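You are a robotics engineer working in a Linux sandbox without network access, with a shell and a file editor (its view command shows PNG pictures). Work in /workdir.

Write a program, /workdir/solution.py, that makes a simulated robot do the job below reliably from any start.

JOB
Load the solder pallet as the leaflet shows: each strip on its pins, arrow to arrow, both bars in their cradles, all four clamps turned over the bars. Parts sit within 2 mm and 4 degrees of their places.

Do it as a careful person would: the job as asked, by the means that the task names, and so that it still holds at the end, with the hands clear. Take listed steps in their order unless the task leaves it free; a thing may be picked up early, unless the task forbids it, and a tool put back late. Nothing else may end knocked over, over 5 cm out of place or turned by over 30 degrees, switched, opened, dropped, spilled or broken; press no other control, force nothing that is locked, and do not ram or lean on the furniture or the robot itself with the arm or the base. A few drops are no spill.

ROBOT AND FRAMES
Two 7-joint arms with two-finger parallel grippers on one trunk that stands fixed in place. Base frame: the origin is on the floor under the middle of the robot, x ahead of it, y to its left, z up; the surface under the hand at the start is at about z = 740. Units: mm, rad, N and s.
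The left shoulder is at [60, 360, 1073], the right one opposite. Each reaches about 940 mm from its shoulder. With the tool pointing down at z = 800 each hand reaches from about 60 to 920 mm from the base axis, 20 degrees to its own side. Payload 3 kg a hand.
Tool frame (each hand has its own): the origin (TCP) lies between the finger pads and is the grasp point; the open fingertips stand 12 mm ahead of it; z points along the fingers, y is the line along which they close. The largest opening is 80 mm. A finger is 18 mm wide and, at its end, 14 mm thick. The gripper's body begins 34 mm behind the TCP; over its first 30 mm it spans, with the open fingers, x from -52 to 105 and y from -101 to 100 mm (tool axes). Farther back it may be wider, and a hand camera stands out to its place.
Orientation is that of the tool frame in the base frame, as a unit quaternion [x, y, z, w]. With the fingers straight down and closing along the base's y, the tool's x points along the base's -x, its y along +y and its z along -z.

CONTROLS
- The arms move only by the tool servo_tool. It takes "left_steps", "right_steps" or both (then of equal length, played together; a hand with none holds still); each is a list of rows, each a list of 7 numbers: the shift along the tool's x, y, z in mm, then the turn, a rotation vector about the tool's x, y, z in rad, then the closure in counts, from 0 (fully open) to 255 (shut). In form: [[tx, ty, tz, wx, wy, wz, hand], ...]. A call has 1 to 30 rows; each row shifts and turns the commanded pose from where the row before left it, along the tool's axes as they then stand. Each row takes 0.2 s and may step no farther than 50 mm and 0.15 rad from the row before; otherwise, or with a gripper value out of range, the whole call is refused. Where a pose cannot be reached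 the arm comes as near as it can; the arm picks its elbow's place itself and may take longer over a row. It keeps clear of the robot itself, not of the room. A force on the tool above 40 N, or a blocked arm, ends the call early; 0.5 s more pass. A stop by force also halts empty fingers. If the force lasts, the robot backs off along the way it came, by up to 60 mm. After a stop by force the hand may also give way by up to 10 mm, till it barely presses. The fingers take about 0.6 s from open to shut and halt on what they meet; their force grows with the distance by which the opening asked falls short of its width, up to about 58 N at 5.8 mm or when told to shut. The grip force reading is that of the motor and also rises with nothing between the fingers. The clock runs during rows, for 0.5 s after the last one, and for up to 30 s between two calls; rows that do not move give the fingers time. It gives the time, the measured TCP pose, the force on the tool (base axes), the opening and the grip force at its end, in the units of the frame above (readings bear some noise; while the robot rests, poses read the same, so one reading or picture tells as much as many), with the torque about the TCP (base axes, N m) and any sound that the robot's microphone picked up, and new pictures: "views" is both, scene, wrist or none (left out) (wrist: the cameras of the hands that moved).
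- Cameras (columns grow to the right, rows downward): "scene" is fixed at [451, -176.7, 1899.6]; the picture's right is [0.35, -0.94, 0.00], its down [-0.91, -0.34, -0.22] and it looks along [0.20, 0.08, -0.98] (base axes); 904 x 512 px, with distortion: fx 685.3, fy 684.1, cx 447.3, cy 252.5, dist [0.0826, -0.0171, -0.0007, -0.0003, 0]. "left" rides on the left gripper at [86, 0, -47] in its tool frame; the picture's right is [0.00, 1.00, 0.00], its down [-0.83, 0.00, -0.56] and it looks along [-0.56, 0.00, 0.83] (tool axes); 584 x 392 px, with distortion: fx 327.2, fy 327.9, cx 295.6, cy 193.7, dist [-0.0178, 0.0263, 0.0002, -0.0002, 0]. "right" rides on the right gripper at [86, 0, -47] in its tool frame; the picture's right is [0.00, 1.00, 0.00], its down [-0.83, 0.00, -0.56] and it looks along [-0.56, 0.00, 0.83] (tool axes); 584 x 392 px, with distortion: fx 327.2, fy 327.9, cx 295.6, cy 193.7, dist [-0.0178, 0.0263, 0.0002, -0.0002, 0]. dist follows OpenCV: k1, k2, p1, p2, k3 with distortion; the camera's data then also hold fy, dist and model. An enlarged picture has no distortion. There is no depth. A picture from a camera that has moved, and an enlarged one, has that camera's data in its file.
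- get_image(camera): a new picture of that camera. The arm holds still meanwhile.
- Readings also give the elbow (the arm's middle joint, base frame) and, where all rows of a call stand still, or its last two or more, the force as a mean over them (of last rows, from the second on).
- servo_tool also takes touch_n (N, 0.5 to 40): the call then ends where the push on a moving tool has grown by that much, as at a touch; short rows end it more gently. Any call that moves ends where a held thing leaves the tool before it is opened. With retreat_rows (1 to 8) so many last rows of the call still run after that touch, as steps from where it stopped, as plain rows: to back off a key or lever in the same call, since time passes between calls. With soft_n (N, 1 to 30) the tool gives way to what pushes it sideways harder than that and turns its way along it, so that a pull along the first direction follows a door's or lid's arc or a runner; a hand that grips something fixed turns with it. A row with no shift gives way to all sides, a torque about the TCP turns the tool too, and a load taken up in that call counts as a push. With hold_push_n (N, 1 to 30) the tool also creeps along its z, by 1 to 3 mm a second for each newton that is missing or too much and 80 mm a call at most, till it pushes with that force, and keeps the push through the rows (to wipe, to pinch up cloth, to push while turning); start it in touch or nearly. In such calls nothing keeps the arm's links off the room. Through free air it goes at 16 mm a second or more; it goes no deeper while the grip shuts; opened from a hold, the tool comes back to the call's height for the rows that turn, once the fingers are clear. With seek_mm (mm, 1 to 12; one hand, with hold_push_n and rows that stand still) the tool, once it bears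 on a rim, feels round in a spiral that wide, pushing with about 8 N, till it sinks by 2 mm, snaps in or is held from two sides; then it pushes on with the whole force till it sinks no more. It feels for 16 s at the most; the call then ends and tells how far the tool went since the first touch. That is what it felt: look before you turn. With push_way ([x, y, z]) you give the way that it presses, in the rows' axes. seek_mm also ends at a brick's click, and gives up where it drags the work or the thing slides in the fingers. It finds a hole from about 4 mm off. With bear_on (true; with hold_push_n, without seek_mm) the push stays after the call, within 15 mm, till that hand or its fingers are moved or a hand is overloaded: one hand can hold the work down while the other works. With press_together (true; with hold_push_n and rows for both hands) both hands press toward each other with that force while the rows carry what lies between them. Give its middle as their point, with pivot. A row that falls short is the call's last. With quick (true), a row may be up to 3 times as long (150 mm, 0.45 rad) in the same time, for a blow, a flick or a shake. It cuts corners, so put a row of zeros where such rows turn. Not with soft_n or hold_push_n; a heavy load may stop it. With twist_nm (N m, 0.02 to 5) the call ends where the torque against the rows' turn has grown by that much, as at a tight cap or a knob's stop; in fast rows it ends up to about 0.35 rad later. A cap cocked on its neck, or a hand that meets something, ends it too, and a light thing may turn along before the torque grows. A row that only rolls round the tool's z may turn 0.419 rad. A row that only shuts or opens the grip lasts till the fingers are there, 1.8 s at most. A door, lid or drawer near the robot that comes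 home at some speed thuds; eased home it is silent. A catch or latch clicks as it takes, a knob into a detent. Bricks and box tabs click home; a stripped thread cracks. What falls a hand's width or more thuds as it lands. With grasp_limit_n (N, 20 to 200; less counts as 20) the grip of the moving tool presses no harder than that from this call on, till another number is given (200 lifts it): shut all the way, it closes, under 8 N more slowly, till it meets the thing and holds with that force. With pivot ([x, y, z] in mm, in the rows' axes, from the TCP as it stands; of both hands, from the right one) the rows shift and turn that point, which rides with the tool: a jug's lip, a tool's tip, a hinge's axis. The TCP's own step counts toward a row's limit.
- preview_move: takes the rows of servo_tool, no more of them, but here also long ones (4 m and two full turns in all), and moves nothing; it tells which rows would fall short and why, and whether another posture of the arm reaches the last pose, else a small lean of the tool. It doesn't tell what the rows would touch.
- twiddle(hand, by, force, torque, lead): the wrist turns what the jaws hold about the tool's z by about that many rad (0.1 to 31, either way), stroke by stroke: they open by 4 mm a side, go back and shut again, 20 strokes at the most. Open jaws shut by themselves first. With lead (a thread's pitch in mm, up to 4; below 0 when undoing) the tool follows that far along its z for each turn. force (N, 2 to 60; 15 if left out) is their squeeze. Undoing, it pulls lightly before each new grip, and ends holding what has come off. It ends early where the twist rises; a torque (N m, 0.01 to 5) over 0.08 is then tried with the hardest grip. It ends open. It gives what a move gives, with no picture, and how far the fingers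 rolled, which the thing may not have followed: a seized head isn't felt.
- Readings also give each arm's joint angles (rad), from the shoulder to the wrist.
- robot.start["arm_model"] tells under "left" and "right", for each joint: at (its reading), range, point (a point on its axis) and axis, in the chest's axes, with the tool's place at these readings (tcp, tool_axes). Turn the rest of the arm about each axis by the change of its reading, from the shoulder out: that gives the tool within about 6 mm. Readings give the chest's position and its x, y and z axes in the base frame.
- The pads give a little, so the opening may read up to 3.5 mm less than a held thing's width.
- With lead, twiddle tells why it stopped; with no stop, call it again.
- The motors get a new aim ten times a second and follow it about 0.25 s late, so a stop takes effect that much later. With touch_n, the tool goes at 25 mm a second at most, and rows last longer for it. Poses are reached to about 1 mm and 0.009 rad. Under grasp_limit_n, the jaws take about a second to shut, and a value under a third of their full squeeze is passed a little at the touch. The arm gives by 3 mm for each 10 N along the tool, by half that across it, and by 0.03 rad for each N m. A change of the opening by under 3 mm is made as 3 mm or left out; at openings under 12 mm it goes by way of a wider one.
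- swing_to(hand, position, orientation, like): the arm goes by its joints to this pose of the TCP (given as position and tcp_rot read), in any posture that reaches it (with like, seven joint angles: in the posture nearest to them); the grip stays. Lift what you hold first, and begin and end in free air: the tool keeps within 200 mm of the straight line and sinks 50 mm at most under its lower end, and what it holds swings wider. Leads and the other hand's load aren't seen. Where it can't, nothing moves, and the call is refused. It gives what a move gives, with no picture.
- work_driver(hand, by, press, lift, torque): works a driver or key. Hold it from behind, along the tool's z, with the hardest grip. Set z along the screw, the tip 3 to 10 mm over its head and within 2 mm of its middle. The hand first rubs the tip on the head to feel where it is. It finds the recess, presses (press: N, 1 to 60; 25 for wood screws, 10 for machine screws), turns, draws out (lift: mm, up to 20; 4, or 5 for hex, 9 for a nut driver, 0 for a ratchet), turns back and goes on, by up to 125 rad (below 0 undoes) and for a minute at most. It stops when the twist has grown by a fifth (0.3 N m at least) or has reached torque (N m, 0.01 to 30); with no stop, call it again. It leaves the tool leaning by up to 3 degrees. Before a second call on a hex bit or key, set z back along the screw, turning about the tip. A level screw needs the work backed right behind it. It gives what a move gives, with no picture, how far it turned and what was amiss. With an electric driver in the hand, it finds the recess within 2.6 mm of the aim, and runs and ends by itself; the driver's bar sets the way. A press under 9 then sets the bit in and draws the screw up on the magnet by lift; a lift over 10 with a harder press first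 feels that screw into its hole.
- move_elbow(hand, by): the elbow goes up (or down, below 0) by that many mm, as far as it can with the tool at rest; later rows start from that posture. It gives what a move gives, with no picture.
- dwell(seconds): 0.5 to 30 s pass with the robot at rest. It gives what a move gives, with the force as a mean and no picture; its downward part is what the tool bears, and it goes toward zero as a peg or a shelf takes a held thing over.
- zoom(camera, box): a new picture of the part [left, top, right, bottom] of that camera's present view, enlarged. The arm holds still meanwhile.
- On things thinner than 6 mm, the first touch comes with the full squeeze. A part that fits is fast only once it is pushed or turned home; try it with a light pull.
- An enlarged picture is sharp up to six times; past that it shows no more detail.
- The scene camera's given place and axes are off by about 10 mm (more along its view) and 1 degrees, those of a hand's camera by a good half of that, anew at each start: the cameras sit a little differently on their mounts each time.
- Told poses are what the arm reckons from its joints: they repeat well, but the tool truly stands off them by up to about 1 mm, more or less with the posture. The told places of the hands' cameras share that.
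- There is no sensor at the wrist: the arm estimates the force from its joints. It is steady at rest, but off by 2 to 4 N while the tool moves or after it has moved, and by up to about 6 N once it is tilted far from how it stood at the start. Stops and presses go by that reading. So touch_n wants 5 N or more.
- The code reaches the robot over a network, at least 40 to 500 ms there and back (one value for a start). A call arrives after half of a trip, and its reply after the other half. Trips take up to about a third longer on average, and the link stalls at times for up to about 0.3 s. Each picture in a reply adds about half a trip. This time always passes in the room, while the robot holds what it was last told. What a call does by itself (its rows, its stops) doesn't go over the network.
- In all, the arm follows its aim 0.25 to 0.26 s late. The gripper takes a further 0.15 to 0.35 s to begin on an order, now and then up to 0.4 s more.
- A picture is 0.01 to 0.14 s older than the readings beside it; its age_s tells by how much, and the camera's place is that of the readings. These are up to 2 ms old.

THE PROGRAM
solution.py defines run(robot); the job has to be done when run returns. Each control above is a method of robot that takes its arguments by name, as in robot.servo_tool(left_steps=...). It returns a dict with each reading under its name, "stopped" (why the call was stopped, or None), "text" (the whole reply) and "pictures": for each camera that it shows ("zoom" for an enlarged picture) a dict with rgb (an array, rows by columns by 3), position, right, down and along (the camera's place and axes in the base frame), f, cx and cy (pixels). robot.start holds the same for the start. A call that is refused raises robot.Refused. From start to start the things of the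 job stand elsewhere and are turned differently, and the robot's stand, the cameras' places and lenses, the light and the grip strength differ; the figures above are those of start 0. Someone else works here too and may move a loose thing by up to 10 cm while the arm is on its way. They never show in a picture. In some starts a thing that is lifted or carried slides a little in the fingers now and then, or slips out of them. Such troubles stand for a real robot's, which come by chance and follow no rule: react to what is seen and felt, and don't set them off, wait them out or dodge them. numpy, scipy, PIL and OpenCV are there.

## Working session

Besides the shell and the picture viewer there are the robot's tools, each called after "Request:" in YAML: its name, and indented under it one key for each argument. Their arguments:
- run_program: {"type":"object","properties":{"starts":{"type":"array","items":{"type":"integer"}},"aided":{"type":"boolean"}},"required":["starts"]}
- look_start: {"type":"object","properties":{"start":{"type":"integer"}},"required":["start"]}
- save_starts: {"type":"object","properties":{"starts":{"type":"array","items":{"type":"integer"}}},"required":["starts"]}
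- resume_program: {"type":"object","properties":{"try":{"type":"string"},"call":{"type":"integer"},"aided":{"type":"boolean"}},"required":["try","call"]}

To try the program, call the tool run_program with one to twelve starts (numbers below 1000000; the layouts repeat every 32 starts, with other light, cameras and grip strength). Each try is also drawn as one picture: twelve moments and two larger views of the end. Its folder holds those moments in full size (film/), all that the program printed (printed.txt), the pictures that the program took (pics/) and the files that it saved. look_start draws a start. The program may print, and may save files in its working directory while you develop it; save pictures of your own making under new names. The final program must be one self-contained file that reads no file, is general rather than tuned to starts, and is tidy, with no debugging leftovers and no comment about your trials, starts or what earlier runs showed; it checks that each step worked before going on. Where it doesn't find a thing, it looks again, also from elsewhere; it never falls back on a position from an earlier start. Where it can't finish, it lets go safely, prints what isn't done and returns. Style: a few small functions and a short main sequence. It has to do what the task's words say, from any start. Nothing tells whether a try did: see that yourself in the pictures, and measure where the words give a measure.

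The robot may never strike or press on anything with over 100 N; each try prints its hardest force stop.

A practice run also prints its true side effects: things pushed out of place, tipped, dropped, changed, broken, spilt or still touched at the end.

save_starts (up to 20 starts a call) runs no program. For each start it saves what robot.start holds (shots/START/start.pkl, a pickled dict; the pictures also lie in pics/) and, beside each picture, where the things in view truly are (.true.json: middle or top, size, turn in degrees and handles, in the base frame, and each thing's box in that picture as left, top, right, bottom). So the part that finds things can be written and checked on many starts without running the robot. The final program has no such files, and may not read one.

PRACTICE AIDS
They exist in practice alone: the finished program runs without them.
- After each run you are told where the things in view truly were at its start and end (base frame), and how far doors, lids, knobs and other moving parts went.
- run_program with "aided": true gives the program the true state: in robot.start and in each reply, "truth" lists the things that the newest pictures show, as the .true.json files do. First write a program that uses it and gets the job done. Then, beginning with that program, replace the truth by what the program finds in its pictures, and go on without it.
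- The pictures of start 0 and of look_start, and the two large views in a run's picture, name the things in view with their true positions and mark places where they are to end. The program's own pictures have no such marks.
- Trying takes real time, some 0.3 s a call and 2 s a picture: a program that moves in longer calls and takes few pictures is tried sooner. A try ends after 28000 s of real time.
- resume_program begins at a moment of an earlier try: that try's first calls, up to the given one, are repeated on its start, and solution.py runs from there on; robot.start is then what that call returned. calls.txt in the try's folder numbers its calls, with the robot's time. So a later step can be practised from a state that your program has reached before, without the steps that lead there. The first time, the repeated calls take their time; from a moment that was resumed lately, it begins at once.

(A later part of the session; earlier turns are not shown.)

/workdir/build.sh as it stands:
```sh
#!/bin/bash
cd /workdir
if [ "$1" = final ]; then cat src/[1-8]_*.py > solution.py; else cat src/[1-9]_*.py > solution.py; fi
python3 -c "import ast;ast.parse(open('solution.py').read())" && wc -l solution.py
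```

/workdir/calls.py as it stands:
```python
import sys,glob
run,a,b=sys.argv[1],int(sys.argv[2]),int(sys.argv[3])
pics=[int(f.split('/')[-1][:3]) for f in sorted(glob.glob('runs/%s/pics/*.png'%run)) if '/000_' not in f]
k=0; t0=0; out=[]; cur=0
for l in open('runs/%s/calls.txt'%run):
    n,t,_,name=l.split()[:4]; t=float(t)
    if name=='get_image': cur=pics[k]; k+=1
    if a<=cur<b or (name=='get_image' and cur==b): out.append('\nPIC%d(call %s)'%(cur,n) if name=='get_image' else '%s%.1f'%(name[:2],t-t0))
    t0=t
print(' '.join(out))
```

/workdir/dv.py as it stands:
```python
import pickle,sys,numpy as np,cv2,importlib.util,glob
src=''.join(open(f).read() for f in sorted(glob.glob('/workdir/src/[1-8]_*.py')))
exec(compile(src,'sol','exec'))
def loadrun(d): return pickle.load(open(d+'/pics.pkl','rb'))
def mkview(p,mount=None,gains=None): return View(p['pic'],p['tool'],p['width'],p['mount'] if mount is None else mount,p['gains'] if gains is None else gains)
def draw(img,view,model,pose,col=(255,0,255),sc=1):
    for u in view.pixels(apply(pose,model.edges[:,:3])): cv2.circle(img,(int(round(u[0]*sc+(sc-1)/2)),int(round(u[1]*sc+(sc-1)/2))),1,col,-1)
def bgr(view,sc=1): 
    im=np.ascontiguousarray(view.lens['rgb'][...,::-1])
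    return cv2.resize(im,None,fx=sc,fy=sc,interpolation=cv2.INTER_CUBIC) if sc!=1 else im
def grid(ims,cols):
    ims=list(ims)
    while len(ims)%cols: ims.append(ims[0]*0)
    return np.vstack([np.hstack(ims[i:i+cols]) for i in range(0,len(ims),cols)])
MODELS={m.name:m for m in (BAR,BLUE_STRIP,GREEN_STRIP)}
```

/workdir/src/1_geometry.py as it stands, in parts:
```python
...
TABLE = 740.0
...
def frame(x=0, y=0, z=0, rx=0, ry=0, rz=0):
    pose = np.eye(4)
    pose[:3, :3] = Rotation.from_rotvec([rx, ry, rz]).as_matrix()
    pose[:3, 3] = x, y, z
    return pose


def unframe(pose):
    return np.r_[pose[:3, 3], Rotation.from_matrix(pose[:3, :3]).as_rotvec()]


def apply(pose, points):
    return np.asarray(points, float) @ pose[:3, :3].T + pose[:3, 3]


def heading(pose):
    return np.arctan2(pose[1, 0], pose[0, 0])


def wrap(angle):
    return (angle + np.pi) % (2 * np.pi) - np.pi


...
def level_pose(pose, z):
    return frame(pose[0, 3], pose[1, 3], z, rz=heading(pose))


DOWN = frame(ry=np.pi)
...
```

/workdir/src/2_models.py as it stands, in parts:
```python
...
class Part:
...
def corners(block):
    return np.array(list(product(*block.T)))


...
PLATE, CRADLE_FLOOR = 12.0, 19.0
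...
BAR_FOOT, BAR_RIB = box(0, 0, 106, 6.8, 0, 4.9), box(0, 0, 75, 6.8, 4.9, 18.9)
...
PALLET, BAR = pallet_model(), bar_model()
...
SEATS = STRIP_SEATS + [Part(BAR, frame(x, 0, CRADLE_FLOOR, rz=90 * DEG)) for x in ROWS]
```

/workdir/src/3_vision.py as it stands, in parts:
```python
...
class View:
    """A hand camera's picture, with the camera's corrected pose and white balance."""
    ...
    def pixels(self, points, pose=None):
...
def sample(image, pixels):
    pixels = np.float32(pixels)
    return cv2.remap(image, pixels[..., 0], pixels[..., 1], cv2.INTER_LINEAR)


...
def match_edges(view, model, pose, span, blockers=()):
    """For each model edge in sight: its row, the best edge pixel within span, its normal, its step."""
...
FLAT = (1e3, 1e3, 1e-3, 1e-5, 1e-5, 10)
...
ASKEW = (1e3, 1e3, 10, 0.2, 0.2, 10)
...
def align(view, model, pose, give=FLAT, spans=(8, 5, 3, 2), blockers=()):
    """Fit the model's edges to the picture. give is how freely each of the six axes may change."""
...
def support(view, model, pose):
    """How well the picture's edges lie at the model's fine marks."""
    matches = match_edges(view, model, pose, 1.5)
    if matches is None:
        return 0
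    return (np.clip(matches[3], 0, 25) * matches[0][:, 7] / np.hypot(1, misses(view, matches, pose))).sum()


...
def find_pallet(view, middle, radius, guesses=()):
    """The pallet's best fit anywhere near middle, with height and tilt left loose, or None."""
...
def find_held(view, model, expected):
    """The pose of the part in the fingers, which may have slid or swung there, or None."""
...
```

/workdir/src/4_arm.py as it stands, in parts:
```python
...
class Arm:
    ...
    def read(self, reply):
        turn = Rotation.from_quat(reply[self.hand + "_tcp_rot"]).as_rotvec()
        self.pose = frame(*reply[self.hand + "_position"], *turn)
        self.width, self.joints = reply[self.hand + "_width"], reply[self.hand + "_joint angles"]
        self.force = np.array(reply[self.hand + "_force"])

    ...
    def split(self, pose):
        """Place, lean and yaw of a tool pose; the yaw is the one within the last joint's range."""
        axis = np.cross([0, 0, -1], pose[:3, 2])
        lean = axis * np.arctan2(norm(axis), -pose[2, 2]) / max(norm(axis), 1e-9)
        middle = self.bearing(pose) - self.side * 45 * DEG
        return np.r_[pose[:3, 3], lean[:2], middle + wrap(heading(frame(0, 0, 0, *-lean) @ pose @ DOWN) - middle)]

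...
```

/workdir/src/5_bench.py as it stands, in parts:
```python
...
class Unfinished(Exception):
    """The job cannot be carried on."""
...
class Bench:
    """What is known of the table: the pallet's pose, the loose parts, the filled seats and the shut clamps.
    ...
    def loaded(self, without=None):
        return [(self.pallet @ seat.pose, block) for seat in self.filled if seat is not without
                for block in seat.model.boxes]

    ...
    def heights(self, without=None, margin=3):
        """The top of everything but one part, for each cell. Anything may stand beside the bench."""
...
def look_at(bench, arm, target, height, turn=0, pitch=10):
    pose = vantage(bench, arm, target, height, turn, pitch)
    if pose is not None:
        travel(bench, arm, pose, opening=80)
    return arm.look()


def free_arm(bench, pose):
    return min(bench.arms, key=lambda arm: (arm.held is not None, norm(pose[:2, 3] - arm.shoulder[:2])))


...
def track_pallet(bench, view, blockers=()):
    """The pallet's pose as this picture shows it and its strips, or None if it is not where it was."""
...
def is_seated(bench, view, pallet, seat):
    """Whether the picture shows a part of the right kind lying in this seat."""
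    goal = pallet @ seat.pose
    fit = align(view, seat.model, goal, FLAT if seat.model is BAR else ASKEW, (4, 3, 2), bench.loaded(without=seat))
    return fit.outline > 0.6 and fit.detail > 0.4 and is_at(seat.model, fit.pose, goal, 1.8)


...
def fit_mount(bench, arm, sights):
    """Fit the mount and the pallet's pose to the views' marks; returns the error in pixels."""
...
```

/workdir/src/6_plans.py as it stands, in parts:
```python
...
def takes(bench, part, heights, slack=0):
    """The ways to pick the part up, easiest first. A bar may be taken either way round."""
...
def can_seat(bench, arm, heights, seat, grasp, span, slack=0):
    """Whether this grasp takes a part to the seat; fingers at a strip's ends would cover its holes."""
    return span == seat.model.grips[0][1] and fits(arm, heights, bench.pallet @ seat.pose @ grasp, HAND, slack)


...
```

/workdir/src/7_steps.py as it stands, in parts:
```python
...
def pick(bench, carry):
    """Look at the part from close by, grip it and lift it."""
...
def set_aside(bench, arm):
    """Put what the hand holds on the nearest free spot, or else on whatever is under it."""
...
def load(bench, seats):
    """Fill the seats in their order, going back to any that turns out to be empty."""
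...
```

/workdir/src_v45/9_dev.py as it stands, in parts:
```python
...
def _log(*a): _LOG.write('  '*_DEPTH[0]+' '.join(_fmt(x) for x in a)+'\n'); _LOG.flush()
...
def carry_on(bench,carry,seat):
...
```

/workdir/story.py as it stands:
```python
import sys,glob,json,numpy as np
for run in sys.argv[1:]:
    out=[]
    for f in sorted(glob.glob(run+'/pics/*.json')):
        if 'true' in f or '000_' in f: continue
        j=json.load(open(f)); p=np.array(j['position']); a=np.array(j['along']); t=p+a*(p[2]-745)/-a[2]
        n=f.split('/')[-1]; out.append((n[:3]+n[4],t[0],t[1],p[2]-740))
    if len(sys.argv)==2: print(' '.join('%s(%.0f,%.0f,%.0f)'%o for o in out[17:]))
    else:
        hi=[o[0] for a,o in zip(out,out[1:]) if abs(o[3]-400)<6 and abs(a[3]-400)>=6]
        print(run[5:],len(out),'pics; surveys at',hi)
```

View /workdir/pics/t6.png

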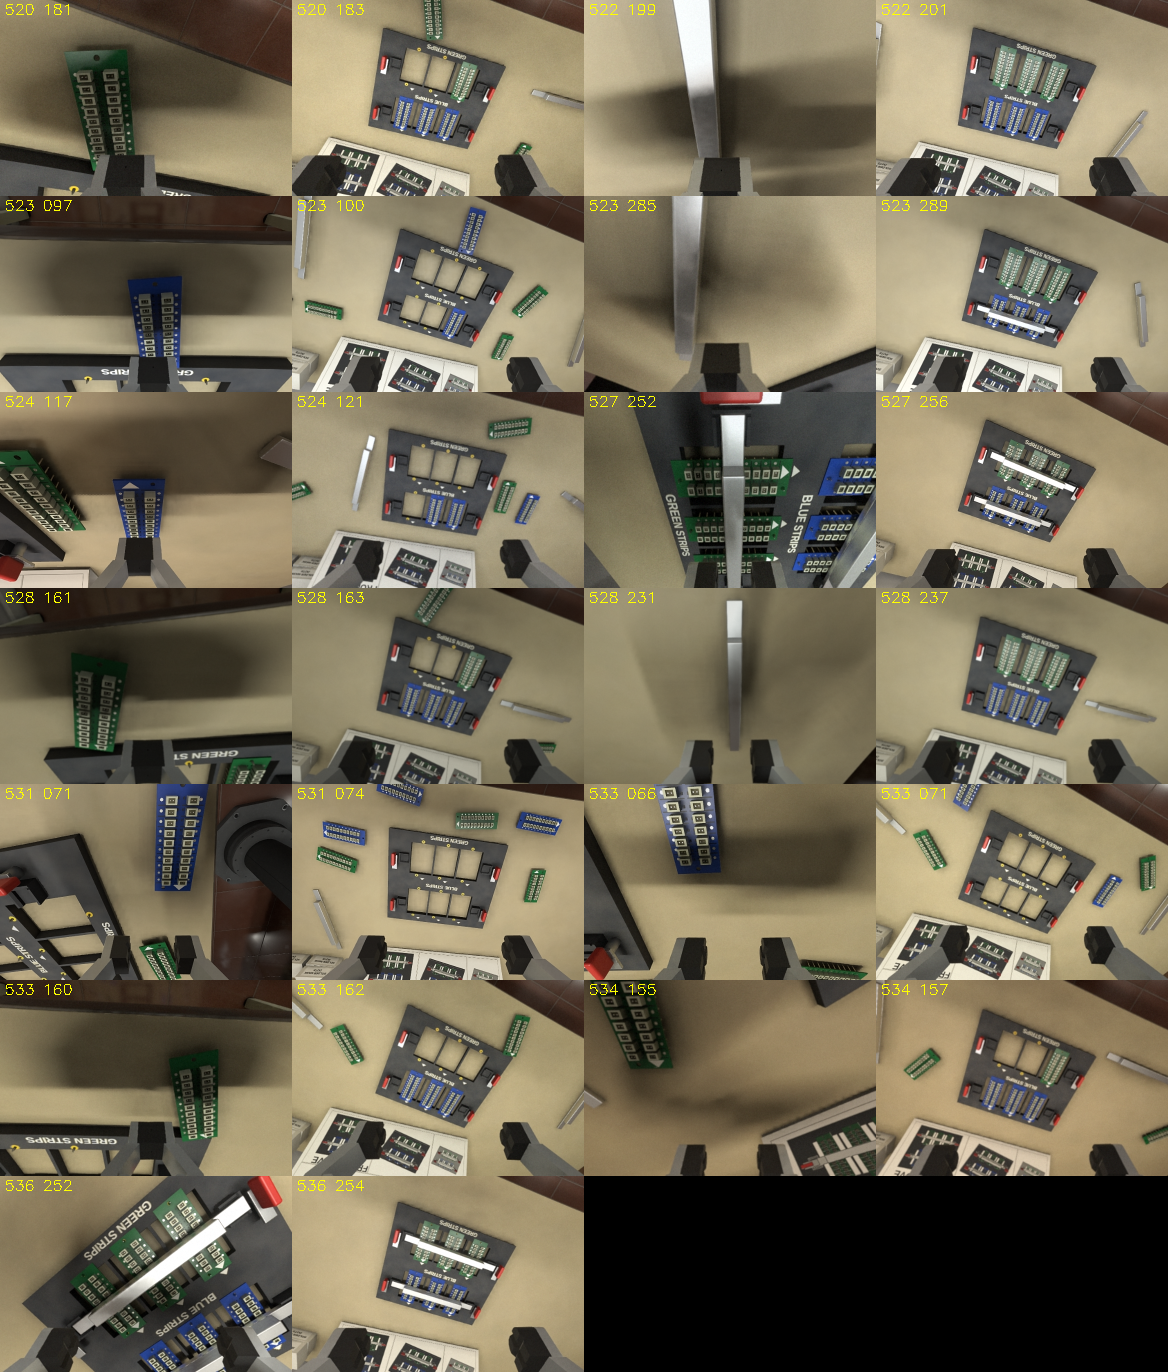

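```bash
cd /workdir; python3 calls.py 049_start536 225 266 | tr '\n' ' '; echo; python3 story.py runs/049_start536 | tr ' ' '\n' | awk -F'[rl]' '$1>=225&&$1<=266' | tr '\n' ' '; echo; python3 calls.py 048_start527 238 256 | tr '\n' ' '; echo; python3 calls.py 049_start528 231 237| tr '\n' ' '; python3 story.py runs/049_start528 | tr ' ' '\n' | awk -F'[rl]' '$1>=231&&$1<=262' | tr '\n' ' '
```

```text
 PIC227(call 191) se6.5 se2.6 se1.1 se1.4 se5.5  PIC234(call 197) se2.1 se1.0 se1.1 se2.6 se2.1 se1.9  PIC241(call 204) se5.5 sw1.0 se3.6  PIC245(call 208) se3.2  PIC248(call 210) se2.5  PIC250(call 212) se3.9  PIC252(call 214) se3.7  PIC254(call 216) se3.1  PIC256(call 218) se2.7  PIC258(call 220) se3.9  PIC260(call 222) se8.9  PIC263(call 224) se10.3 sw0.9 se3.8 
227l(711,303,156) 234l(652,-82,126) 241l(654,-85,137) 245r(711,-123,378) 248r(771,-123,188) 250r(652,-123,188) 252r(652,-121,188) 254r(710,-124,379) 256r(771,-124,187) 258r(652,-122,187) 260r(709,-472,399) 263r(709,-243,398) 
 PIC242(call 207) se2.1  PIC244(call 209) se1.8 se0.9 se1.0 se2.7 se1.6 se1.7  PIC252(call 216) se5.3 sw1.3 se3.7  PIC256(call 220) 
 PIC231(call 189) se6.4 se2.9 se1.5 se1.6 se4.2  PIC237(call 195) 231r(611,87,156) 237r(613,-171,382) 239r(674,-172,191) 241r(553,-169,191) 244r(610,-520,403) 246r(612,-291,402) 251l(616,-50,401) 253l(616,182,402) 257r(611,92,158) 
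```

```bash
cd /workdir; cat > off.py <<'E'
from dv import *
import json,types
def load_pics(run):
    P={}
    for f in sorted(glob.glob('runs/'+run+'/pics/*.json')):
        if 'true' in f or '/000_' in f: continue
        j=json.load(open(f)); j['rgb']=cv2.imread(f[:-5]+'.png')[...,::-1].copy(); j['hand']=f.split('_')[-1][:-5]; P[int(f.split('/')[-1][:3])]=j
    return P
REL=np.eye(4); REL[:3]=np.c_[[0,1,0],[-0.827,0,-0.562],[-0.562,0,0.827],[86,0,-47]]
def view(j,arm,width=80):
    T=np.eye(4); T[:3]=np.c_[j['right'],j['down'],j['along'],j['position']]
    return View(j,T@inv(REL),width,arm.mount,arm.gains)
def calib(P):
    ks=list(P); arms={}; b=types.SimpleNamespace(pallet=None)
    a0=types.SimpleNamespace(mount=np.zeros(6),gains=np.ones(3))
    b.pallet=level_pose(find_pallet(view(P[ks[0]],a0),np.array([680,-150]),320).pose,TABLE)
    for hand,kk in (('left',ks[1:7]),('right',ks[7:13])):
        arm=types.SimpleNamespace(mount=np.zeros(6),gains=np.ones(3)); S=[]
        for k in kk:
            v=view(P[k],arm); f=find_pallet(v,b.pallet[:2,3],140,[b.pallet])
            if f: S.append((v,f.marks,f.pose))
        fit_mount(b,arm,S); v=S[0][0]
        plate=np.median(sample(v.rgb,v.pixels(apply(S[0][2],[[(x,y,PLATE) for x in (-25,0,25) for y in (-120,-100,100,120)]])))[0],0); arm.gains=plate.mean()/plate; arms[hand]=arm
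    return arms,b.pallet
def mkbench(pallet,filled):
    b=Bench.__new__(Bench); b.pallet=pallet; b.filled=set(filled); b.loose=[]; return b
def seatfit(b,v,pallet,seat):
    goal=pallet@seat.pose; f=align(v,seat.model,goal,FLAT if seat.model is BAR else ASKEW,(4,3,2),b.loaded(without=seat))
    pts=corners(seat.model.boxes[0]); m=apply(f.pose,pts)-apply(goal,pts)
    return f.outline,f.detail,norm(m[:,:2],axis=1).max(),abs(m[:,2]).max()
if __name__=='__main__':
  for a in sys.argv[1:]:
    run,idx=a.split(':'); P=load_pics(run); arms,pallet=calib(P); b=mkbench(pallet,SEATS)
    for k in map(int,idx.split(',')):
        v=view(P[k],arms[P[k]['hand']]); p=track_pallet(b,v)
        print(run,k,None if p is None else ' | '.join('%.2f %.2f %.1f %.1f'%seatfit(b,v,p,s) for s in SEATS if s.pose[0,3]==-60))
E
python3 off.py 049_start536:241,250,252,258 048_start527:252,260; python3 story.py runs/048_start527 | tr ' ' '\n' | awk -F'[rl]' '$1>=250&&$1<=266' | tr '\n' ' '
```

```text
049_start536 241 0.97 0.98 0.4 0.3 | 0.82 1.00 0.3 0.6 | 0.51 0.39 1.4 1.5 | 0.93 0.50 0.7 0.0
049_start536 250 1.00 1.00 0.3 0.2 | 0.97 0.96 0.3 0.6 | 0.96 0.96 0.3 0.7 | 0.97 0.59 3.4 0.0
049_start536 252 0.94 0.93 0.3 0.6 | 0.96 0.93 0.6 0.5 | 0.96 0.95 0.2 0.1 | 0.97 0.53 3.2 0.0
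049_start536 258 0.97 1.00 0.3 0.2 | 0.93 0.98 0.3 0.7 | 0.96 0.96 0.3 0.8 | 0.95 0.34 3.2 0.0
048_start527 252 0.95 0.94 0.2 0.4 | 0.98 0.97 0.4 0.6 | 0.65 0.45 1.1 1.2 | 1.00 0.32 1.1 0.0
048_start527 260 1.00 0.98 0.4 0.7 | 0.96 0.95 0.2 0.6 | 0.94 0.96 0.3 0.7 | 0.84 0.27 1.9 0.0
252l(655,-34,137) 256r(715,-69,382) 258r(775,-68,191) 260r(656,-70,192) 262r(716,-418,400) 265r(715,-189,401) 
```

```bash
cd /workdir; python3 story.py runs/049_start536 | tr ' ' '\n' | awk -F'[rl]' '$1>=263' | head -16| tr '\n' ' '; echo; python3 story.py runs/048_start527 | tr ' ' '\n' | awk -F'[rl]' '$1>=265' | head -16 | tr '\n' ' '; cat > t43.py <<'E'
from off import *
ims=[]
for a in sys.argv[1:]:
    run,idx=a.split(':'); P=load_pics(run); arms,pallet=calib(P); b=mkbench(pallet,SEATS)
    for k in map(int,idx.split(',')):
        v=view(P[k],arms[P[k]['hand']]); p=track_pallet(b,v); seat=SEATS[7]; goal=p@seat.pose
        f=align(v,BAR,goal,FLAT,(4,3,2),b.loaded(without=seat)); print(k,unframe(inv(goal)@f.pose).round(2))
        sc=2; im=bgr(v,sc); m=match_edges(v,BAR,goal,4,b.loaded(without=seat))
        for u in v.pixels(apply(goal,m[0][:,:3])): cv2.circle(im,(int(u[0]*sc+.5),int(u[1]*sc+.5)),1,(255,0,255),-1)
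        pts=v.pixels(apply(goal,corners(BAR_FOOT)))*sc; y0=int(np.clip(pts[:,1].mean()-130,0,784-260))
        ims.append(im[y0:y0+260])
cv2.imwrite('pics/t6.png',np.vstack(ims))
E
python3 t43.py 049_start536:250,258 048_start527:260
```

```text
263r(709,-243,398) 267l(713,-1,402) 269l(714,229,401) 274r(718,-91,181) 278l(654,-80,182) 285l(653,-76,134) 292l(655,-78,144) 296r(711,-121,379) 299r(770,-122,189) 301r(651,-120,189) 303r(779,-241,141) 310r(774,-232,142) 312r(661,-240,141) 320r(653,-232,142) 322r(773,0,147) 329r(780,10,139) 
265r(715,-189,401) 269l(714,54,400) 271l(709,284,401) 276r(723,-42,181) 280l(657,-32,183) 287l(656,-23,132) 294l(655,-29,142) 298r(710,-72,379) 301r(770,-70,189) 303r(653,-71,189) 305r(782,-188,140) 312r(775,-182,141) 314r(663,-189,141) 322r(655,-181,142) 326l(777,50,143) 333l(773,41,143) 250 [ 2.95 -0.64  0.    0.   -0.   -0.01]
258 [ 2.88 -0.63  0.    0.   -0.   -0.01]
260 [ 0.6  -1.03  0.    0.    0.   -0.01]
```

View /workdir/pics/t6.png

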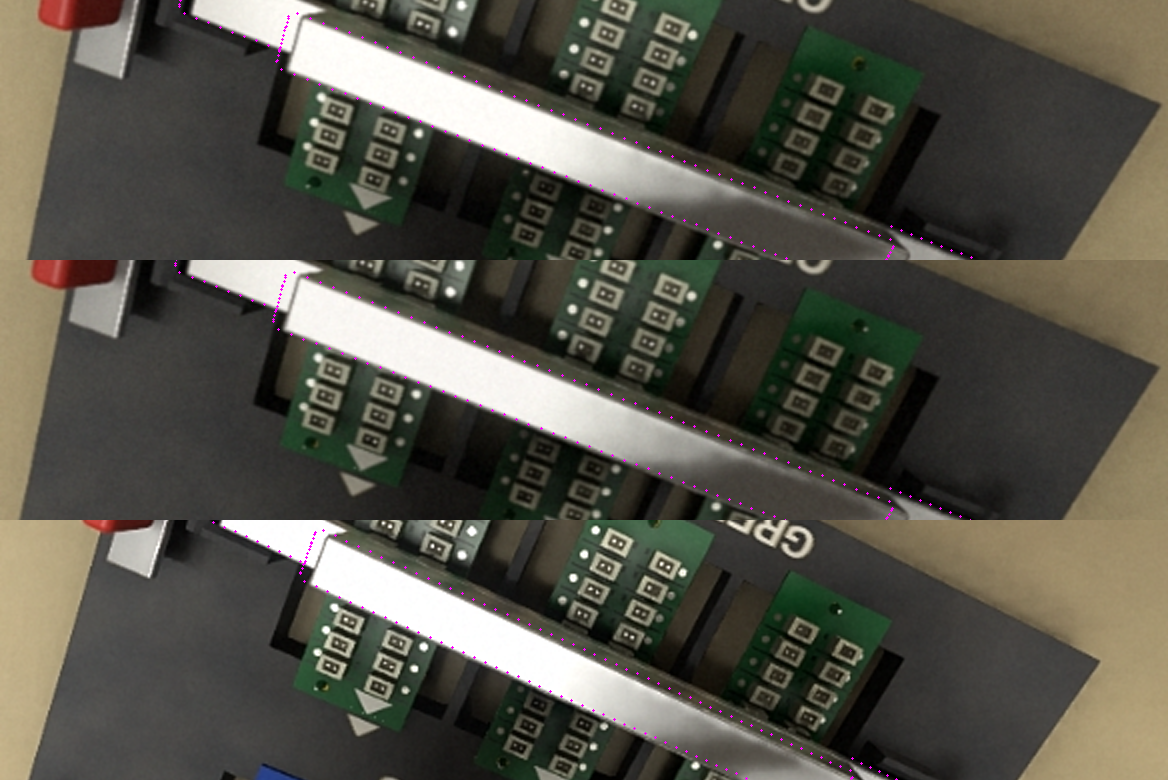

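```bash
cd /workdir; cat > t44.py <<'E'
from off import *
ims=[]
for a in sys.argv[1:]:
    run,idx=a.split(':'); P=load_pics(run); arms,pallet=calib(P); b=mkbench(pallet,SEATS[:7])
    for k in map(int,idx.split(',')):
        v=view(P[k],arms[P[k]['hand']],13.7); T=v.tool
        g=min((frame(rz=t)@frame(-36,0,18)@DOWN for t in (0,np.pi)),key=lambda g:abs(wrap(heading(T@inv(g))-np.pi/2)))
        exp=T@inv(g); h=find_held(v,BAR,exp)
        p=track_pallet(b,v,[(exp,x) for x in BAR.boxes])
        print(run,k,'tool in pallet',apply(inv(p),T[:3,3]).round(1),'slide',None if h is None else unframe(inv(exp)@h)[:3].round(1))
        S=np.array([[support(v,BAR,exp@frame(x,0,-z)) for x in np.arange(-8,8.1,1)] for z in (0,1,2,3,4)]); 
        top=sorted([(S[i,j],j-8,-i) for i in range(5) for j in range(17)])[::-1][:6]; print('  ',[(int(s),x,z) for s,x,z in top])
        sc=2; im=bgr(v,sc); draw(im,v,BAR,h if h is not None else exp,sc=sc); ims.append(im[:,400:780])
cv2.imwrite('pics/t6.png',np.hstack(ims))
E
python3 t44.py 049_start536:234,285 048_start527:242,244
```

```text
049_start536 234 tool in pallet [-62.9  34.3  79.9] slide [-0.  -0.2 -1.8]
   [(753, 0, -2), (703, 1, 0), (631, -1, -3), (613, 1, -1), (612, -2, -3), (574, -2, -4)]
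049_start536 285 tool in pallet [-61.2  33.7  79.3] slide [-2.8 -0.2 -6.9]
   [(734, 0, -3), (628, 0, -4), (575, 1, -2), (539, -1, -4), (513, 1, -3), (491, 2, -1)]
048_start527 242 tool in pallet [-61.4  33.8  73.7] slide [0. 0. 0.]
   [(711, 1, -1), (559, 1, 0), (521, 0, -1), (492, -1, -2), (457, 0, -2), (429, -2, -4)]
048_start527 244 tool in pallet [-60.7  36.4  76.5] slide [-0.  0.  0.]
   [(725, 1, -1), (566, 1, 0), (515, 0, -1), (492, -1, -2), (445, 0, -2), (431, -2, -4)]
```

View /workdir/pics/t6.png

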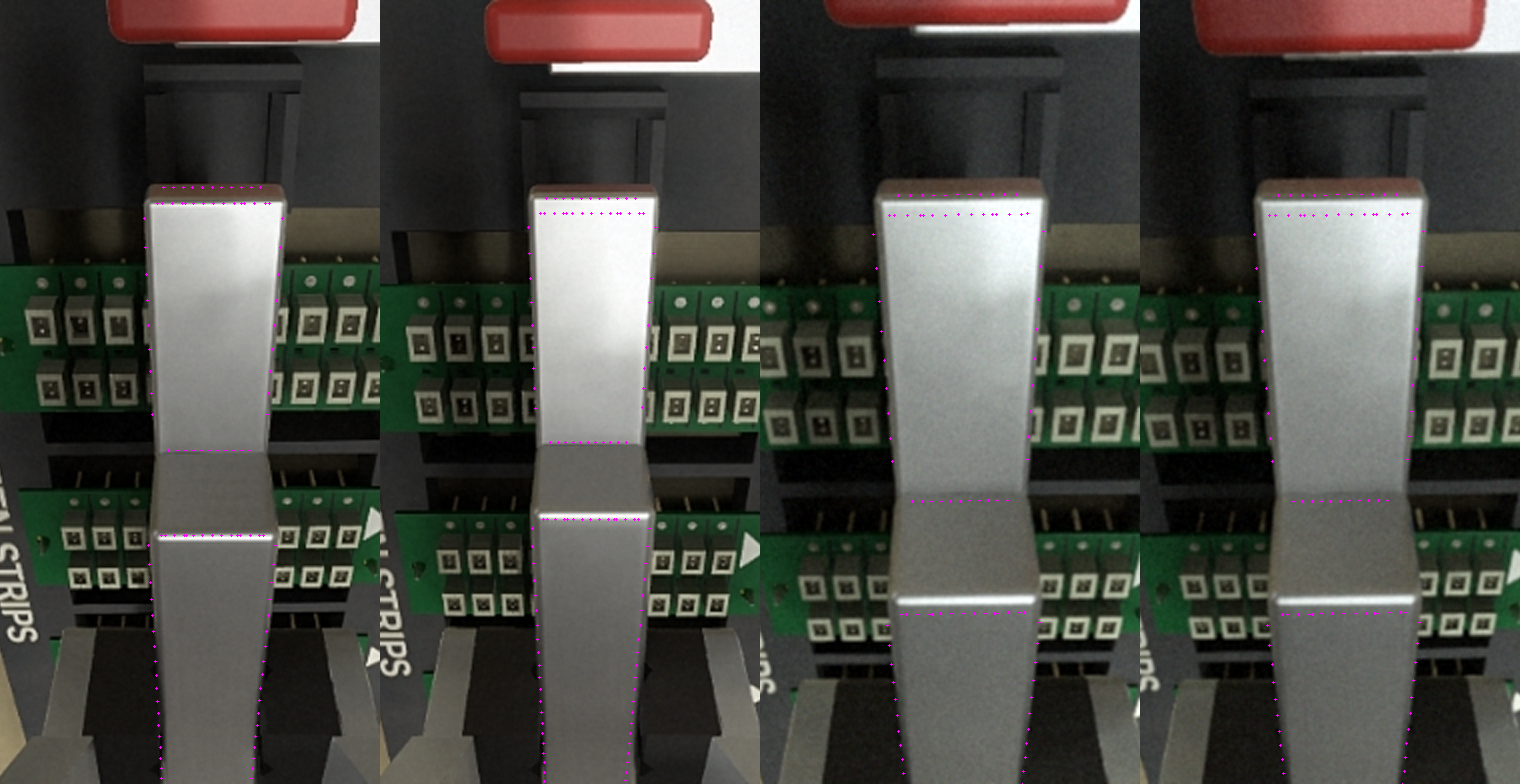

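```bash
cd /workdir; python3 - <<'E'
from dv import *
R=loadrun('runs/047_start422')
for h in ('left','right'):
    p=[q for q in R['pics'] if q['hand']==h][3]; print(h,(inv(p['tool'])@mkview(p).told)[:3].round(4).tolist())
E
cat > t45.py <<'E'
from off import *
for a in sys.argv[1:]:
    run,idx=a.split(':'); P=load_pics(run); arms,pallet=calib(P); b=mkbench(pallet,SEATS[:7])
    for k in map(int,idx.split(',')):
        v=view(P[k],arms[P[k]['hand']],19); T=v.tool
        p=track_pallet(b,v,[(b.pallet@SEATS[7].pose,x) for x in BAR.boxes])
        print(run,k,'tool in pallet',apply(inv(p),T[:3,3]).round(1),'base',T[:3,3].round(1),'pallet',unframe(p)[[0,1,2,5]].round(2))
E
python3 t45.py 049_start536:234,241,285,292 048_start527:242,244,252,287,294
```

```text
left [[-0.0023, -0.8276, -0.5614, 85.8792], [0.9999, -0.0029, 0.0001, -0.1764], [-0.0017, -0.5613, 0.8277, -47.9946]]
right [[-0.0017, -0.8264, -0.5632, 86.3597], [1.0, -0.003, 0.0012, 0.0891], [-0.0026, -0.5631, 0.8264, -47.0047]]
049_start536 234 tool in pallet [-62.9  34.3  79.9] base [651.9 -84.7 819.9] pallet [ 714.68 -119.29  740.01   -0.  ]
049_start536 241 tool in pallet [-61.   37.7  89.7] base [653.9 -81.5 829.7] pallet [ 714.7  -119.43  739.95   -0.  ]
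049_start536 285 tool in pallet [-61.2  33.7  79.3] base [653.6 -85.2 819.3] pallet [ 714.66 -119.22  740.02   -0.  ]
049_start536 292 tool in pallet [-60.   35.9  88.5] base [654.8 -83.2 828.8] pallet [ 714.6  -119.4   740.27   -0.  ]
048_start527 242 tool in pallet [-61.4  33.8  73.7] base [653.9 -36.5 814.1] pallet [715.51 -70.06 740.43   0.  ]
048_start527 244 tool in pallet [-60.7  36.4  76.5] base [654.7 -33.8 816.9] pallet [715.47 -70.13 740.42   0.  ]
048_start527 252 tool in pallet [-59.7  37.1  88.1] base [655.3 -33.  828.4] pallet [715.12 -70.02 740.32   0.  ]
048_start527 287 tool in pallet [-60.1  36.2  76.7] base [655.3 -34.  817. ] pallet [715.5  -70.06 740.41   0.  ]
048_start527 294 tool in pallet [-60.3  35.2  87.1] base [654.8 -34.8 827.4] pallet [715.23 -69.9  740.38   0.  ]
```

```bash
cd /workdir; cat >> src/9_dev.py <<'E'
RIDE=14; _RS={'skew':0}
if RIDE:
    _ed2=ease_down
    def ease_down(arm,goal): return _ed2(arm,frame(0,_RS['skew'])@goal if arm.held is BAR else goal)
    def close_clamp(bench,clamp):
        for i in range(RIDE):
            seat=SEATS[6+i%2]; _RS['skew']=(0,1,-1)[_RNG.integers(3) if i>3 else 1+i//2]*_RNG.uniform(0.9,2.4); _log('RIDE',i,float(_RS['skew']))
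            if seat in bench.filled or not bench.loose: bench.loose=[Part(BAR,bench.pallet@seat.pose)]
            bench.filled.discard(seat); part=bench.loose[0]; h=bench.heights(part)
            opts=[t for t in islice(takes(bench,part,h),60) if t.cost<3 and can_seat(bench,t.arm,h,seat,t.grasp,t.span)]
            if not opts: break
            job=opts[_RNG.integers(len(opts))]
            if pick(bench,job): carry_on(bench,job,seat); set_aside(bench,job.arm)
            bench.filled.add(seat)
            for turn in (0,60):
                place=bench.pallet@frame(seat.pose[0,3]); arm=free_arm(bench,place); v=look_at(bench,arm,place,190,turn*arm.side,pitch=20)
                p=track_pallet(bench,v)
                if p is not None: is_seated(bench,v,p,seat)
            bench.loose=[]
        raise Unfinished('dev')
E
./build.sh; python3 - <<'E'
import pickle,json,glob
print(open(glob.glob('/workdir/shots/0/pics/*scene*.true.json')[0]).read().replace('\n','').replace('  ','')[:420])
E
```

```text
1605 solution.py
{"time_s": 0.0, "things": [{"name": "green socket strip", "centre": [684.0, 104.0, 748.0], "size": [34.0, 92.0, 16.0], "yaw": -136.0, "tilt": 0, "foot_top_z": [740.0, 756.0], "box": [313, 194, 369, 231]}, {"name": "green socket strip", "centre": [801.0, -393.0, 748.0], "size": [34.0, 92.0, 16.0], "yaw": 52.0, "tilt": 0, "foot_top_z": [740.0, 756.0], "box": [606, 226, 662, 270]}, {"name": "green socket strip", "centre
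```

Request:
run_program:
  starts: [527,536,533]
  aided: true

```text
start 527: the program ran to its end; ended at 1694 s after 742 calls; force stops 0; side effects: none; picture: runs/050_start527/film.png
truly, at the start (base frame, mm): green socket strip middle [706.0, 112.0, 748.0], turned 101.0 degrees; green socket strip middle [824.0, -280.0, 748.0], turned -128.0 degrees; green socket strip middle [665.0, 223.0, 748.0], turned -178.0 degrees; blue socket strip middle [544.0, -151.0, 748.0], turned -177.0 degrees; blue socket strip middle [844.0, 147.0, 748.0], turned 28.0 degrees; blue socket strip middle [753.0, -453.0, 748.0], turned 175.0 degrees; hold-down bar middle [610.0, 399.0, 749.0], turned 91.0 degrees; hold-down bar middle [620.0, -391.0, 749.0], turned 52.0 degrees; front right turn clamp middle [658.0, -189.0, 774.0], turned to 0.0 degrees (shut 0.0, open 90.0); black solder pallet middle [715.0, -70.0, 752.0], turned -90.0 degrees; back right turn clamp middle [778.0, -189.0, 774.0], turned to 0.0 degrees (shut 0.0, open 90.0); front left turn clamp middle [658.0, 49.0, 774.0], turned to 0.0 degrees (shut 0.0, open 90.0); back left turn clamp middle [778.0, 49.0, 774.0], turned to 0.0 degrees (shut 0.0, open 90.0)
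truly, at the end (base frame, mm): green socket strip middle [656.0, -12.0, 751.0], turned -90.0 degrees; green socket strip middle [657.0, -128.0, 751.0], turned -90.0 degrees; green socket strip middle [656.0, -70.0, 751.0], turned -90.0 degrees; blue socket strip middle [776.0, -12.0, 751.0], turned -89.0 degrees; blue socket strip middle [777.0, -128.0, 751.0], turned -90.0 degrees; blue socket strip middle [776.0, -70.0, 751.0], turned -90.0 degrees; hold-down bar middle [540.0, -26.0, 749.0], turned 90.0 degrees; hold-down bar middle [779.0, -270.0, 749.0], turned 0.0 degrees
truly, parts that move: front right turn clamp turns from 0 (shut) to 90 (open) degrees: 0 at the start, 0 to 0 on the way, 0 at the end; back right turn clamp turns from 0 (shut) to 90 (open) degrees: 0 at the start, 0 to 0 on the way, 0 at the end; front left turn clamp turns from 0 (shut) to 90 (open) degrees: 0 at the start, 0 to 0 on the way, 0 at the end; back left turn clamp turns from 0 (shut) to 90 (open) degrees: 0 at the start, 0 to 0 on the way, 0 at the end
Stopped: dev
Not done: a bar is not in its place; a clamp is not turned over its bar; a clamp is not turned over its bar; a clamp is not turned over its bar; a clamp is not turned over its bar

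start 536: the program ran to its end; ended at 707 s after 314 calls; force stops 0; side effects: none; picture: runs/050_start536/film.png
truly, at the start (base frame, mm): green socket strip middle [657.0, 125.0, 748.0], turned 4.0 degrees; green socket strip middle [759.0, -433.0, 748.0], turned -40.0 degrees; green socket strip middle [574.0, 59.0, 748.0], turned 92.0 degrees; blue socket strip middle [684.0, -308.0, 748.0], turned 77.0 degrees; blue socket strip middle [789.0, 95.0, 748.0], turned -64.0 degrees; blue socket strip middle [868.0, -469.0, 748.0], turned -7.0 degrees; hold-down bar middle [725.0, 286.0, 749.0], turned 126.0 degrees; hold-down bar middle [602.0, -419.0, 749.0], turned 31.0 degrees; front right turn clamp middle [658.0, -239.0, 774.0], turned to 0.0 degrees (shut 0.0, open 90.0); front left turn clamp middle [658.0, -1.0, 774.0], turned to 0.0 degrees (shut 0.0, open 90.0); black solder pallet middle [715.0, -120.0, 752.0], turned -90.0 degrees; back right turn clamp middle [778.0, -239.0, 774.0], turned to 0.0 degrees (shut 0.0, open 90.0); back left turn clamp middle [778.0, -1.0, 774.0], turned to 0.0 degrees (shut 0.0, open 90.0)
truly, at the end (base frame, mm): green socket strip middle [655.0, -120.0, 751.0], turned -90.0 degrees; green socket strip middle [655.0, -178.0, 751.0], turned -90.0 degrees; green socket strip middle [655.0, -62.0, 751.0], turned -90.0 degrees; blue socket strip middle [775.0, -62.0, 751.0], turned -90.0 degrees; blue socket strip middle [775.0, -120.0, 751.0], turned -90.0 degrees; blue socket strip middle [775.0, -178.0, 751.0], turned -90.0 degrees; hold-down bar middle [654.0, -117.0, 771.0], turned 90.0 degrees; hold-down bar middle [775.0, -120.0, 769.0], turned 90.0 degrees; front right turn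 clamp middle [658.0, -239.0, 774.0], turned to 0.0 degrees (shut 0.0, open 90.0)
truly, parts that move: front right turn clamp turns from 0 (shut) to 90 (open) degrees: 0 at the start, 0 to 0 on the way, 0 at the end; front left turn clamp turns from 0 (shut) to 90 (open) degrees: 0 at the start, 0 to 0 on the way, 0 at the end; back right turn clamp turns from 0 (shut) to 90 (open) degrees: 0 at the start, 0 to 0 on the way, 0 at the end; back left turn clamp turns from 0 (shut) to 90 (open) degrees: 0 at the start, 0 to 0 on the way, 0 at the end
Stopped: a bar could not be put in its place
Not done: a bar is not in its place; a clamp is not turned over its bar; a clamp is not turned over its bar; a clamp is not turned over its bar; a clamp is not turned over its bar

start 533: the program ran to its end; ended at 1724 s after 819 calls; force stops 0; side effects: none; picture: runs/050_start533/film.png
truly, at the start (base frame, mm): green socket strip middle [508.0, 204.0, 748.0], turned -47.0 degrees; green socket strip middle [690.0, -305.0, 748.0], turned -45.0 degrees; green socket strip middle [803.0, 305.0, 748.0], turned 171.0 degrees; blue socket strip middle [521.0, -263.0, 748.0], turned 82.0 degrees; blue socket strip middle [656.0, 171.0, 748.0], turned 91.0 degrees; blue socket strip middle [510.0, -365.0, 748.0], turned 110.0 degrees; hold-down bar middle [564.0, 314.0, 749.0], turned 11.0 degrees; hold-down bar middle [629.0, -465.0, 749.0], turned -117.0 degrees; front left turn clamp middle [608.0, 49.0, 774.0], turned to 0.0 degrees (shut 0.0, open 90.0); front right turn clamp middle [608.0, -189.0, 774.0], turned to 0.0 degrees (shut 0.0, open 90.0); black solder pallet middle [665.0, -70.0, 752.0], turned -90.0 degrees; back left turn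 clamp middle [728.0, 49.0, 774.0], turned to 0.0 degrees (shut 0.0, open 90.0); back right turn clamp middle [728.0, -189.0, 774.0], turned to 0.0 degrees (shut 0.0, open 90.0)
truly, at the end (base frame, mm): green socket strip middle [605.0, -13.0, 751.0], turned -90.0 degrees; green socket strip middle [604.0, -71.0, 751.0], turned -90.0 degrees; green socket strip middle [604.0, -129.0, 751.0], turned -90.0 degrees; blue socket strip middle [724.0, -129.0, 751.0], turned -90.0 degrees; blue socket strip middle [724.0, -13.0, 751.0], turned -90.0 degrees; blue socket strip middle [724.0, -71.0, 751.0], turned -90.0 degrees; hold-down bar middle [482.0, -92.0, 749.0], turned 90.0 degrees; hold-down bar middle [689.0, 120.0, 749.0], turned 180.0 degrees; front right turn clamp middle [606.0, -190.0, 774.0], turned to 0.0 degrees (shut 0.0, open 90.0)
truly, parts that move: front left turn clamp turns from 0 (shut) to 90 (open) degrees: 0 at the start, 0 to 0 on the way, 0 at the end; front right turn clamp turns from 0 (shut) to 90 (open) degrees: 0 at the start, 0 to 0 on the way, 0 at the end; back left turn clamp turns from 0 (shut) to 90 (open) degrees: 0 at the start, 0 to 0 on the way, 0 at the end; back right turn clamp turns from 0 (shut) to 90 (open) degrees: 0 at the start, 0 to 0 on the way, 0 at the end
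Stopped: dev
Not done: a bar is not in its place; a clamp is not turned over its bar; a clamp is not turned over its bar; a clamp is not turned over its bar; a clamp is not turned over its bar
```

```bash
cd /workdir; R=runs/050_start536/log.txt; grep -c RIDE $R; n=$(grep -n "<plan Carry(.* bar" $R | sed -n 2p | cut -d: -f1); tail -n +$n $R | grep -v 'fit pallet\|fit green\|fit blue\|track_pallet\|search_pallet\|sweep\|is_seated True' | awk '/>survey/{s=1} !(s&&/^ *\.[0-9]/){print} /<survey/{s=0}' | sed 's/ j \[.*\] t [0-9.]*//; s/^ *//' | cut -c1-110 | awk '/pic [0-9]+$/{p=$2;next}{print p": "$0}' | head -64
```

```text
0
: <plan Carry(left bar[724.5 286.3 739.7 h125.5 t0.0] [36.0 -0.0 18.0 h180.0 t0.0] w14 c0.0 None) 0.0s
: >pick  Carry(left bar[724.5 286.3 739.7 h125.5 t0.0] [36.0 -0.0 18.0 h180.0 t0.0] w14 c0.0 None)
: .190 r [381.2 -431.5 1050.5 h0.3 t0.3] w 18.60 F [-0.8, 1.1, -0.1] 
: .191 r [380.3 -429.9 1050.0 h-0.2 t0.3] w 18.60 F [-1.0, 0.3, -0.6] 
: .192 l [703.7 315.2 846.7 h-54.8 t0.4] w 22.30 F [0.5, -2.5, -0.2] 
54: <spot_again True 2.5s
54: .194 l [703.7 315.6 779.3 h-54.7 t0.2] w 22.30 F [0.1, -3.0, -0.7] 
54: err [-0.33, 0.06, 0.39, -0.15, -0.05, 0.13]
54: .195 l [703.5 316.5 757.8 h-54.7 t0.2] w 22.30 F [2.2, -1.9, -0.4] 
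54: .196 l [703.4 316.2 757.6 h-54.7 t0.4] w 13.60 F [0.6, -2.5, 0.3] 
54: .197 l [703.4 315.9 782.7 h-54.7 t0.4] w 13.60 F [0.6, -0.5, -2.6] 
54: <pick True 2.5s
54: >seat_part  left bar[-60.0 0.0 19.0 h90.0 t0.0]
54: .198 l [655.6 -82.9 817.7 h-89.7 t0.3] w 13.60 F [-1.0, -1.3, -2.1] 
55: fit bar [655.7 -122.1 797.5 h90.3 t0.3] 0.85 0.82 36 4750
55: <find_held [655.7 -122.1 797.5 h90.3 t0.3] 0.2s
55: slide bar [-2.57, -0.02, 2.24, 0.0, -0.0, -0.0]
55: >ease
55: .200 l [654.2 -80.5 797.3 h-90.2 t0.3] w 13.60 F [0.4, -1.8, -1.3] 
55: err [-0.7, -0.68, -0.02, 0.22, -0.04, 0.1]
55: .201 l [655.6 -80.1 792.6 h-90.2 t0.4] w 13.60 F [-0.5, -1.6, -0.7] 
55: err [-0.29, 0.72, -0.32, -0.35, 0.2, 0.1]
55: .202 l [654.9 -79.0 787.6 h-89.7 t0.4] w 13.60 F [0.4, -1.6, 0.4] 
55: err [0.81, 0.02, 0.18, -0.11, -0.36, -0.39]
55: .203 l [654.7 -80.6 780.4 h-90.1 t0.7] w 13.60 F [0.4, -4.0, 3.6] 
55: <ease True
55: .204 l [654.6 -80.4 780.0 h-90.0 t1.0] w 18.60 F [-0.6, -4.0, -1.6] 
55: .205 l [654.4 -80.6 828.3 h-90.0 t0.4] w 18.60 F [0.0, -1.2, -0.5] 
55: <seat_part True 0.3s
56: fit bar [654.2 -118.3 759.1 h90.0 t0.0] 0.91 0.50 33 11577
56: >check_seats 
56: .207 l [381.0 429.2 1052.1 h-0.2 t0.2] w 18.60 F [-0.7, -2.8, -2.3] 
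56: .208 l [379.9 429.7 1049.8 h-0.2 t0.3] w 18.60 F [-1.1, -0.5, -0.5] 
56: .209 r [624.7 -150.8 1058.6 h20.3 t10.0] w 80.00 F [-0.4, 1.6, -0.5] 
57: .211 r [765.2 -120.6 869.3 h18.9 t10.0] w 80.00 F [-0.6, 0.5, 0.7] 
58: fit bar [774.5 -120.1 758.9 h90.5 t0.0] 0.97 0.50 22 13730
58: .213 r [668.8 -113.9 856.9 h21.8 t19.8] w 80.00 F [0.0, 0.9, 0.1] 
59: fit bar [654.6 -119.1 758.5 h90.0 t0.0] 0.85 0.30 13 12442
59: <is_seated False 0.0s
59: .215 r [666.5 -129.6 856.6 h-37.7 t19.9] w 80.00 F [-0.4, 1.7, 0.0] 
60: fit bar [654.3 -117.5 758.9 h90.1 t0.0] 0.97 0.52 17 12801
60: <is_seated False 0.0s
60: <check_seats None 1.0s
60: <plan None 0.0s
60: >survey 
60: >check_seats 
62: fit bar [774.3 -120.0 759.1 h90.5 t0.0] 0.97 0.50 22 13356
63: fit bar [654.8 -116.9 758.7 h90.0 t0.0] 0.96 0.57 25 14293
63: <is_seated False 0.0s
63: <check_seats None 0.7s
67: noted missing bar
68: noted bar[653.2 -114.4 750.8 h90.3 t4.7] missing
68: <survey None 24.5s
68: <plan Carry(left bar[653.2 -114.4 750.8 h90.3 t4.7] [36.0 -0.0 18.0 h180.0 t0.0] w14 c0.0 None) 0.0s
68: >pick  Carry(left bar[653.2 -114.4 750.8 h90.3 t4.7] [36.0 -0.0 18.0 h180.0 t0.0] w14 c0.0 None)
68: .237 r [379.6 -430.7 1049.5 h-0.3 t0.0] w 80.00 F [-1.2, 0.5, -1.0] 
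68: .238 r [379.4 -429.6 1049.9 h0.2 t0.1] w 80.00 F [-1.3, 0.4, -0.8] 
68: .239 l [650.2 -80.1 858.2 h-90.2 t5.1] w 22.00 F [1.4, -2.1, -0.4] 
69: <spot_again True 5.6s
69: .241 l [654.2 -81.1 801.2 h-89.8 t1.2] w 22.00 F [-1.3, -1.0, -1.4] 
69: err [0.25, 0.05, -0.14, 0.11, -0.02, -0.14]
69: .242 l [653.9 -82.1 778.7 h-89.8 t1.2] w 22.00 F [1.0, -1.8, -2.2] 
69: .243 l [653.9 -82.0 778.6 h-89.8 t1.2] w 13.60 F [0.7, -1.6, -1.8] 
69: .244 l [654.6 -81.8 803.7 h-89.8 t1.3] w 13.60 F [1.4, -2.9, -0.9] 
```

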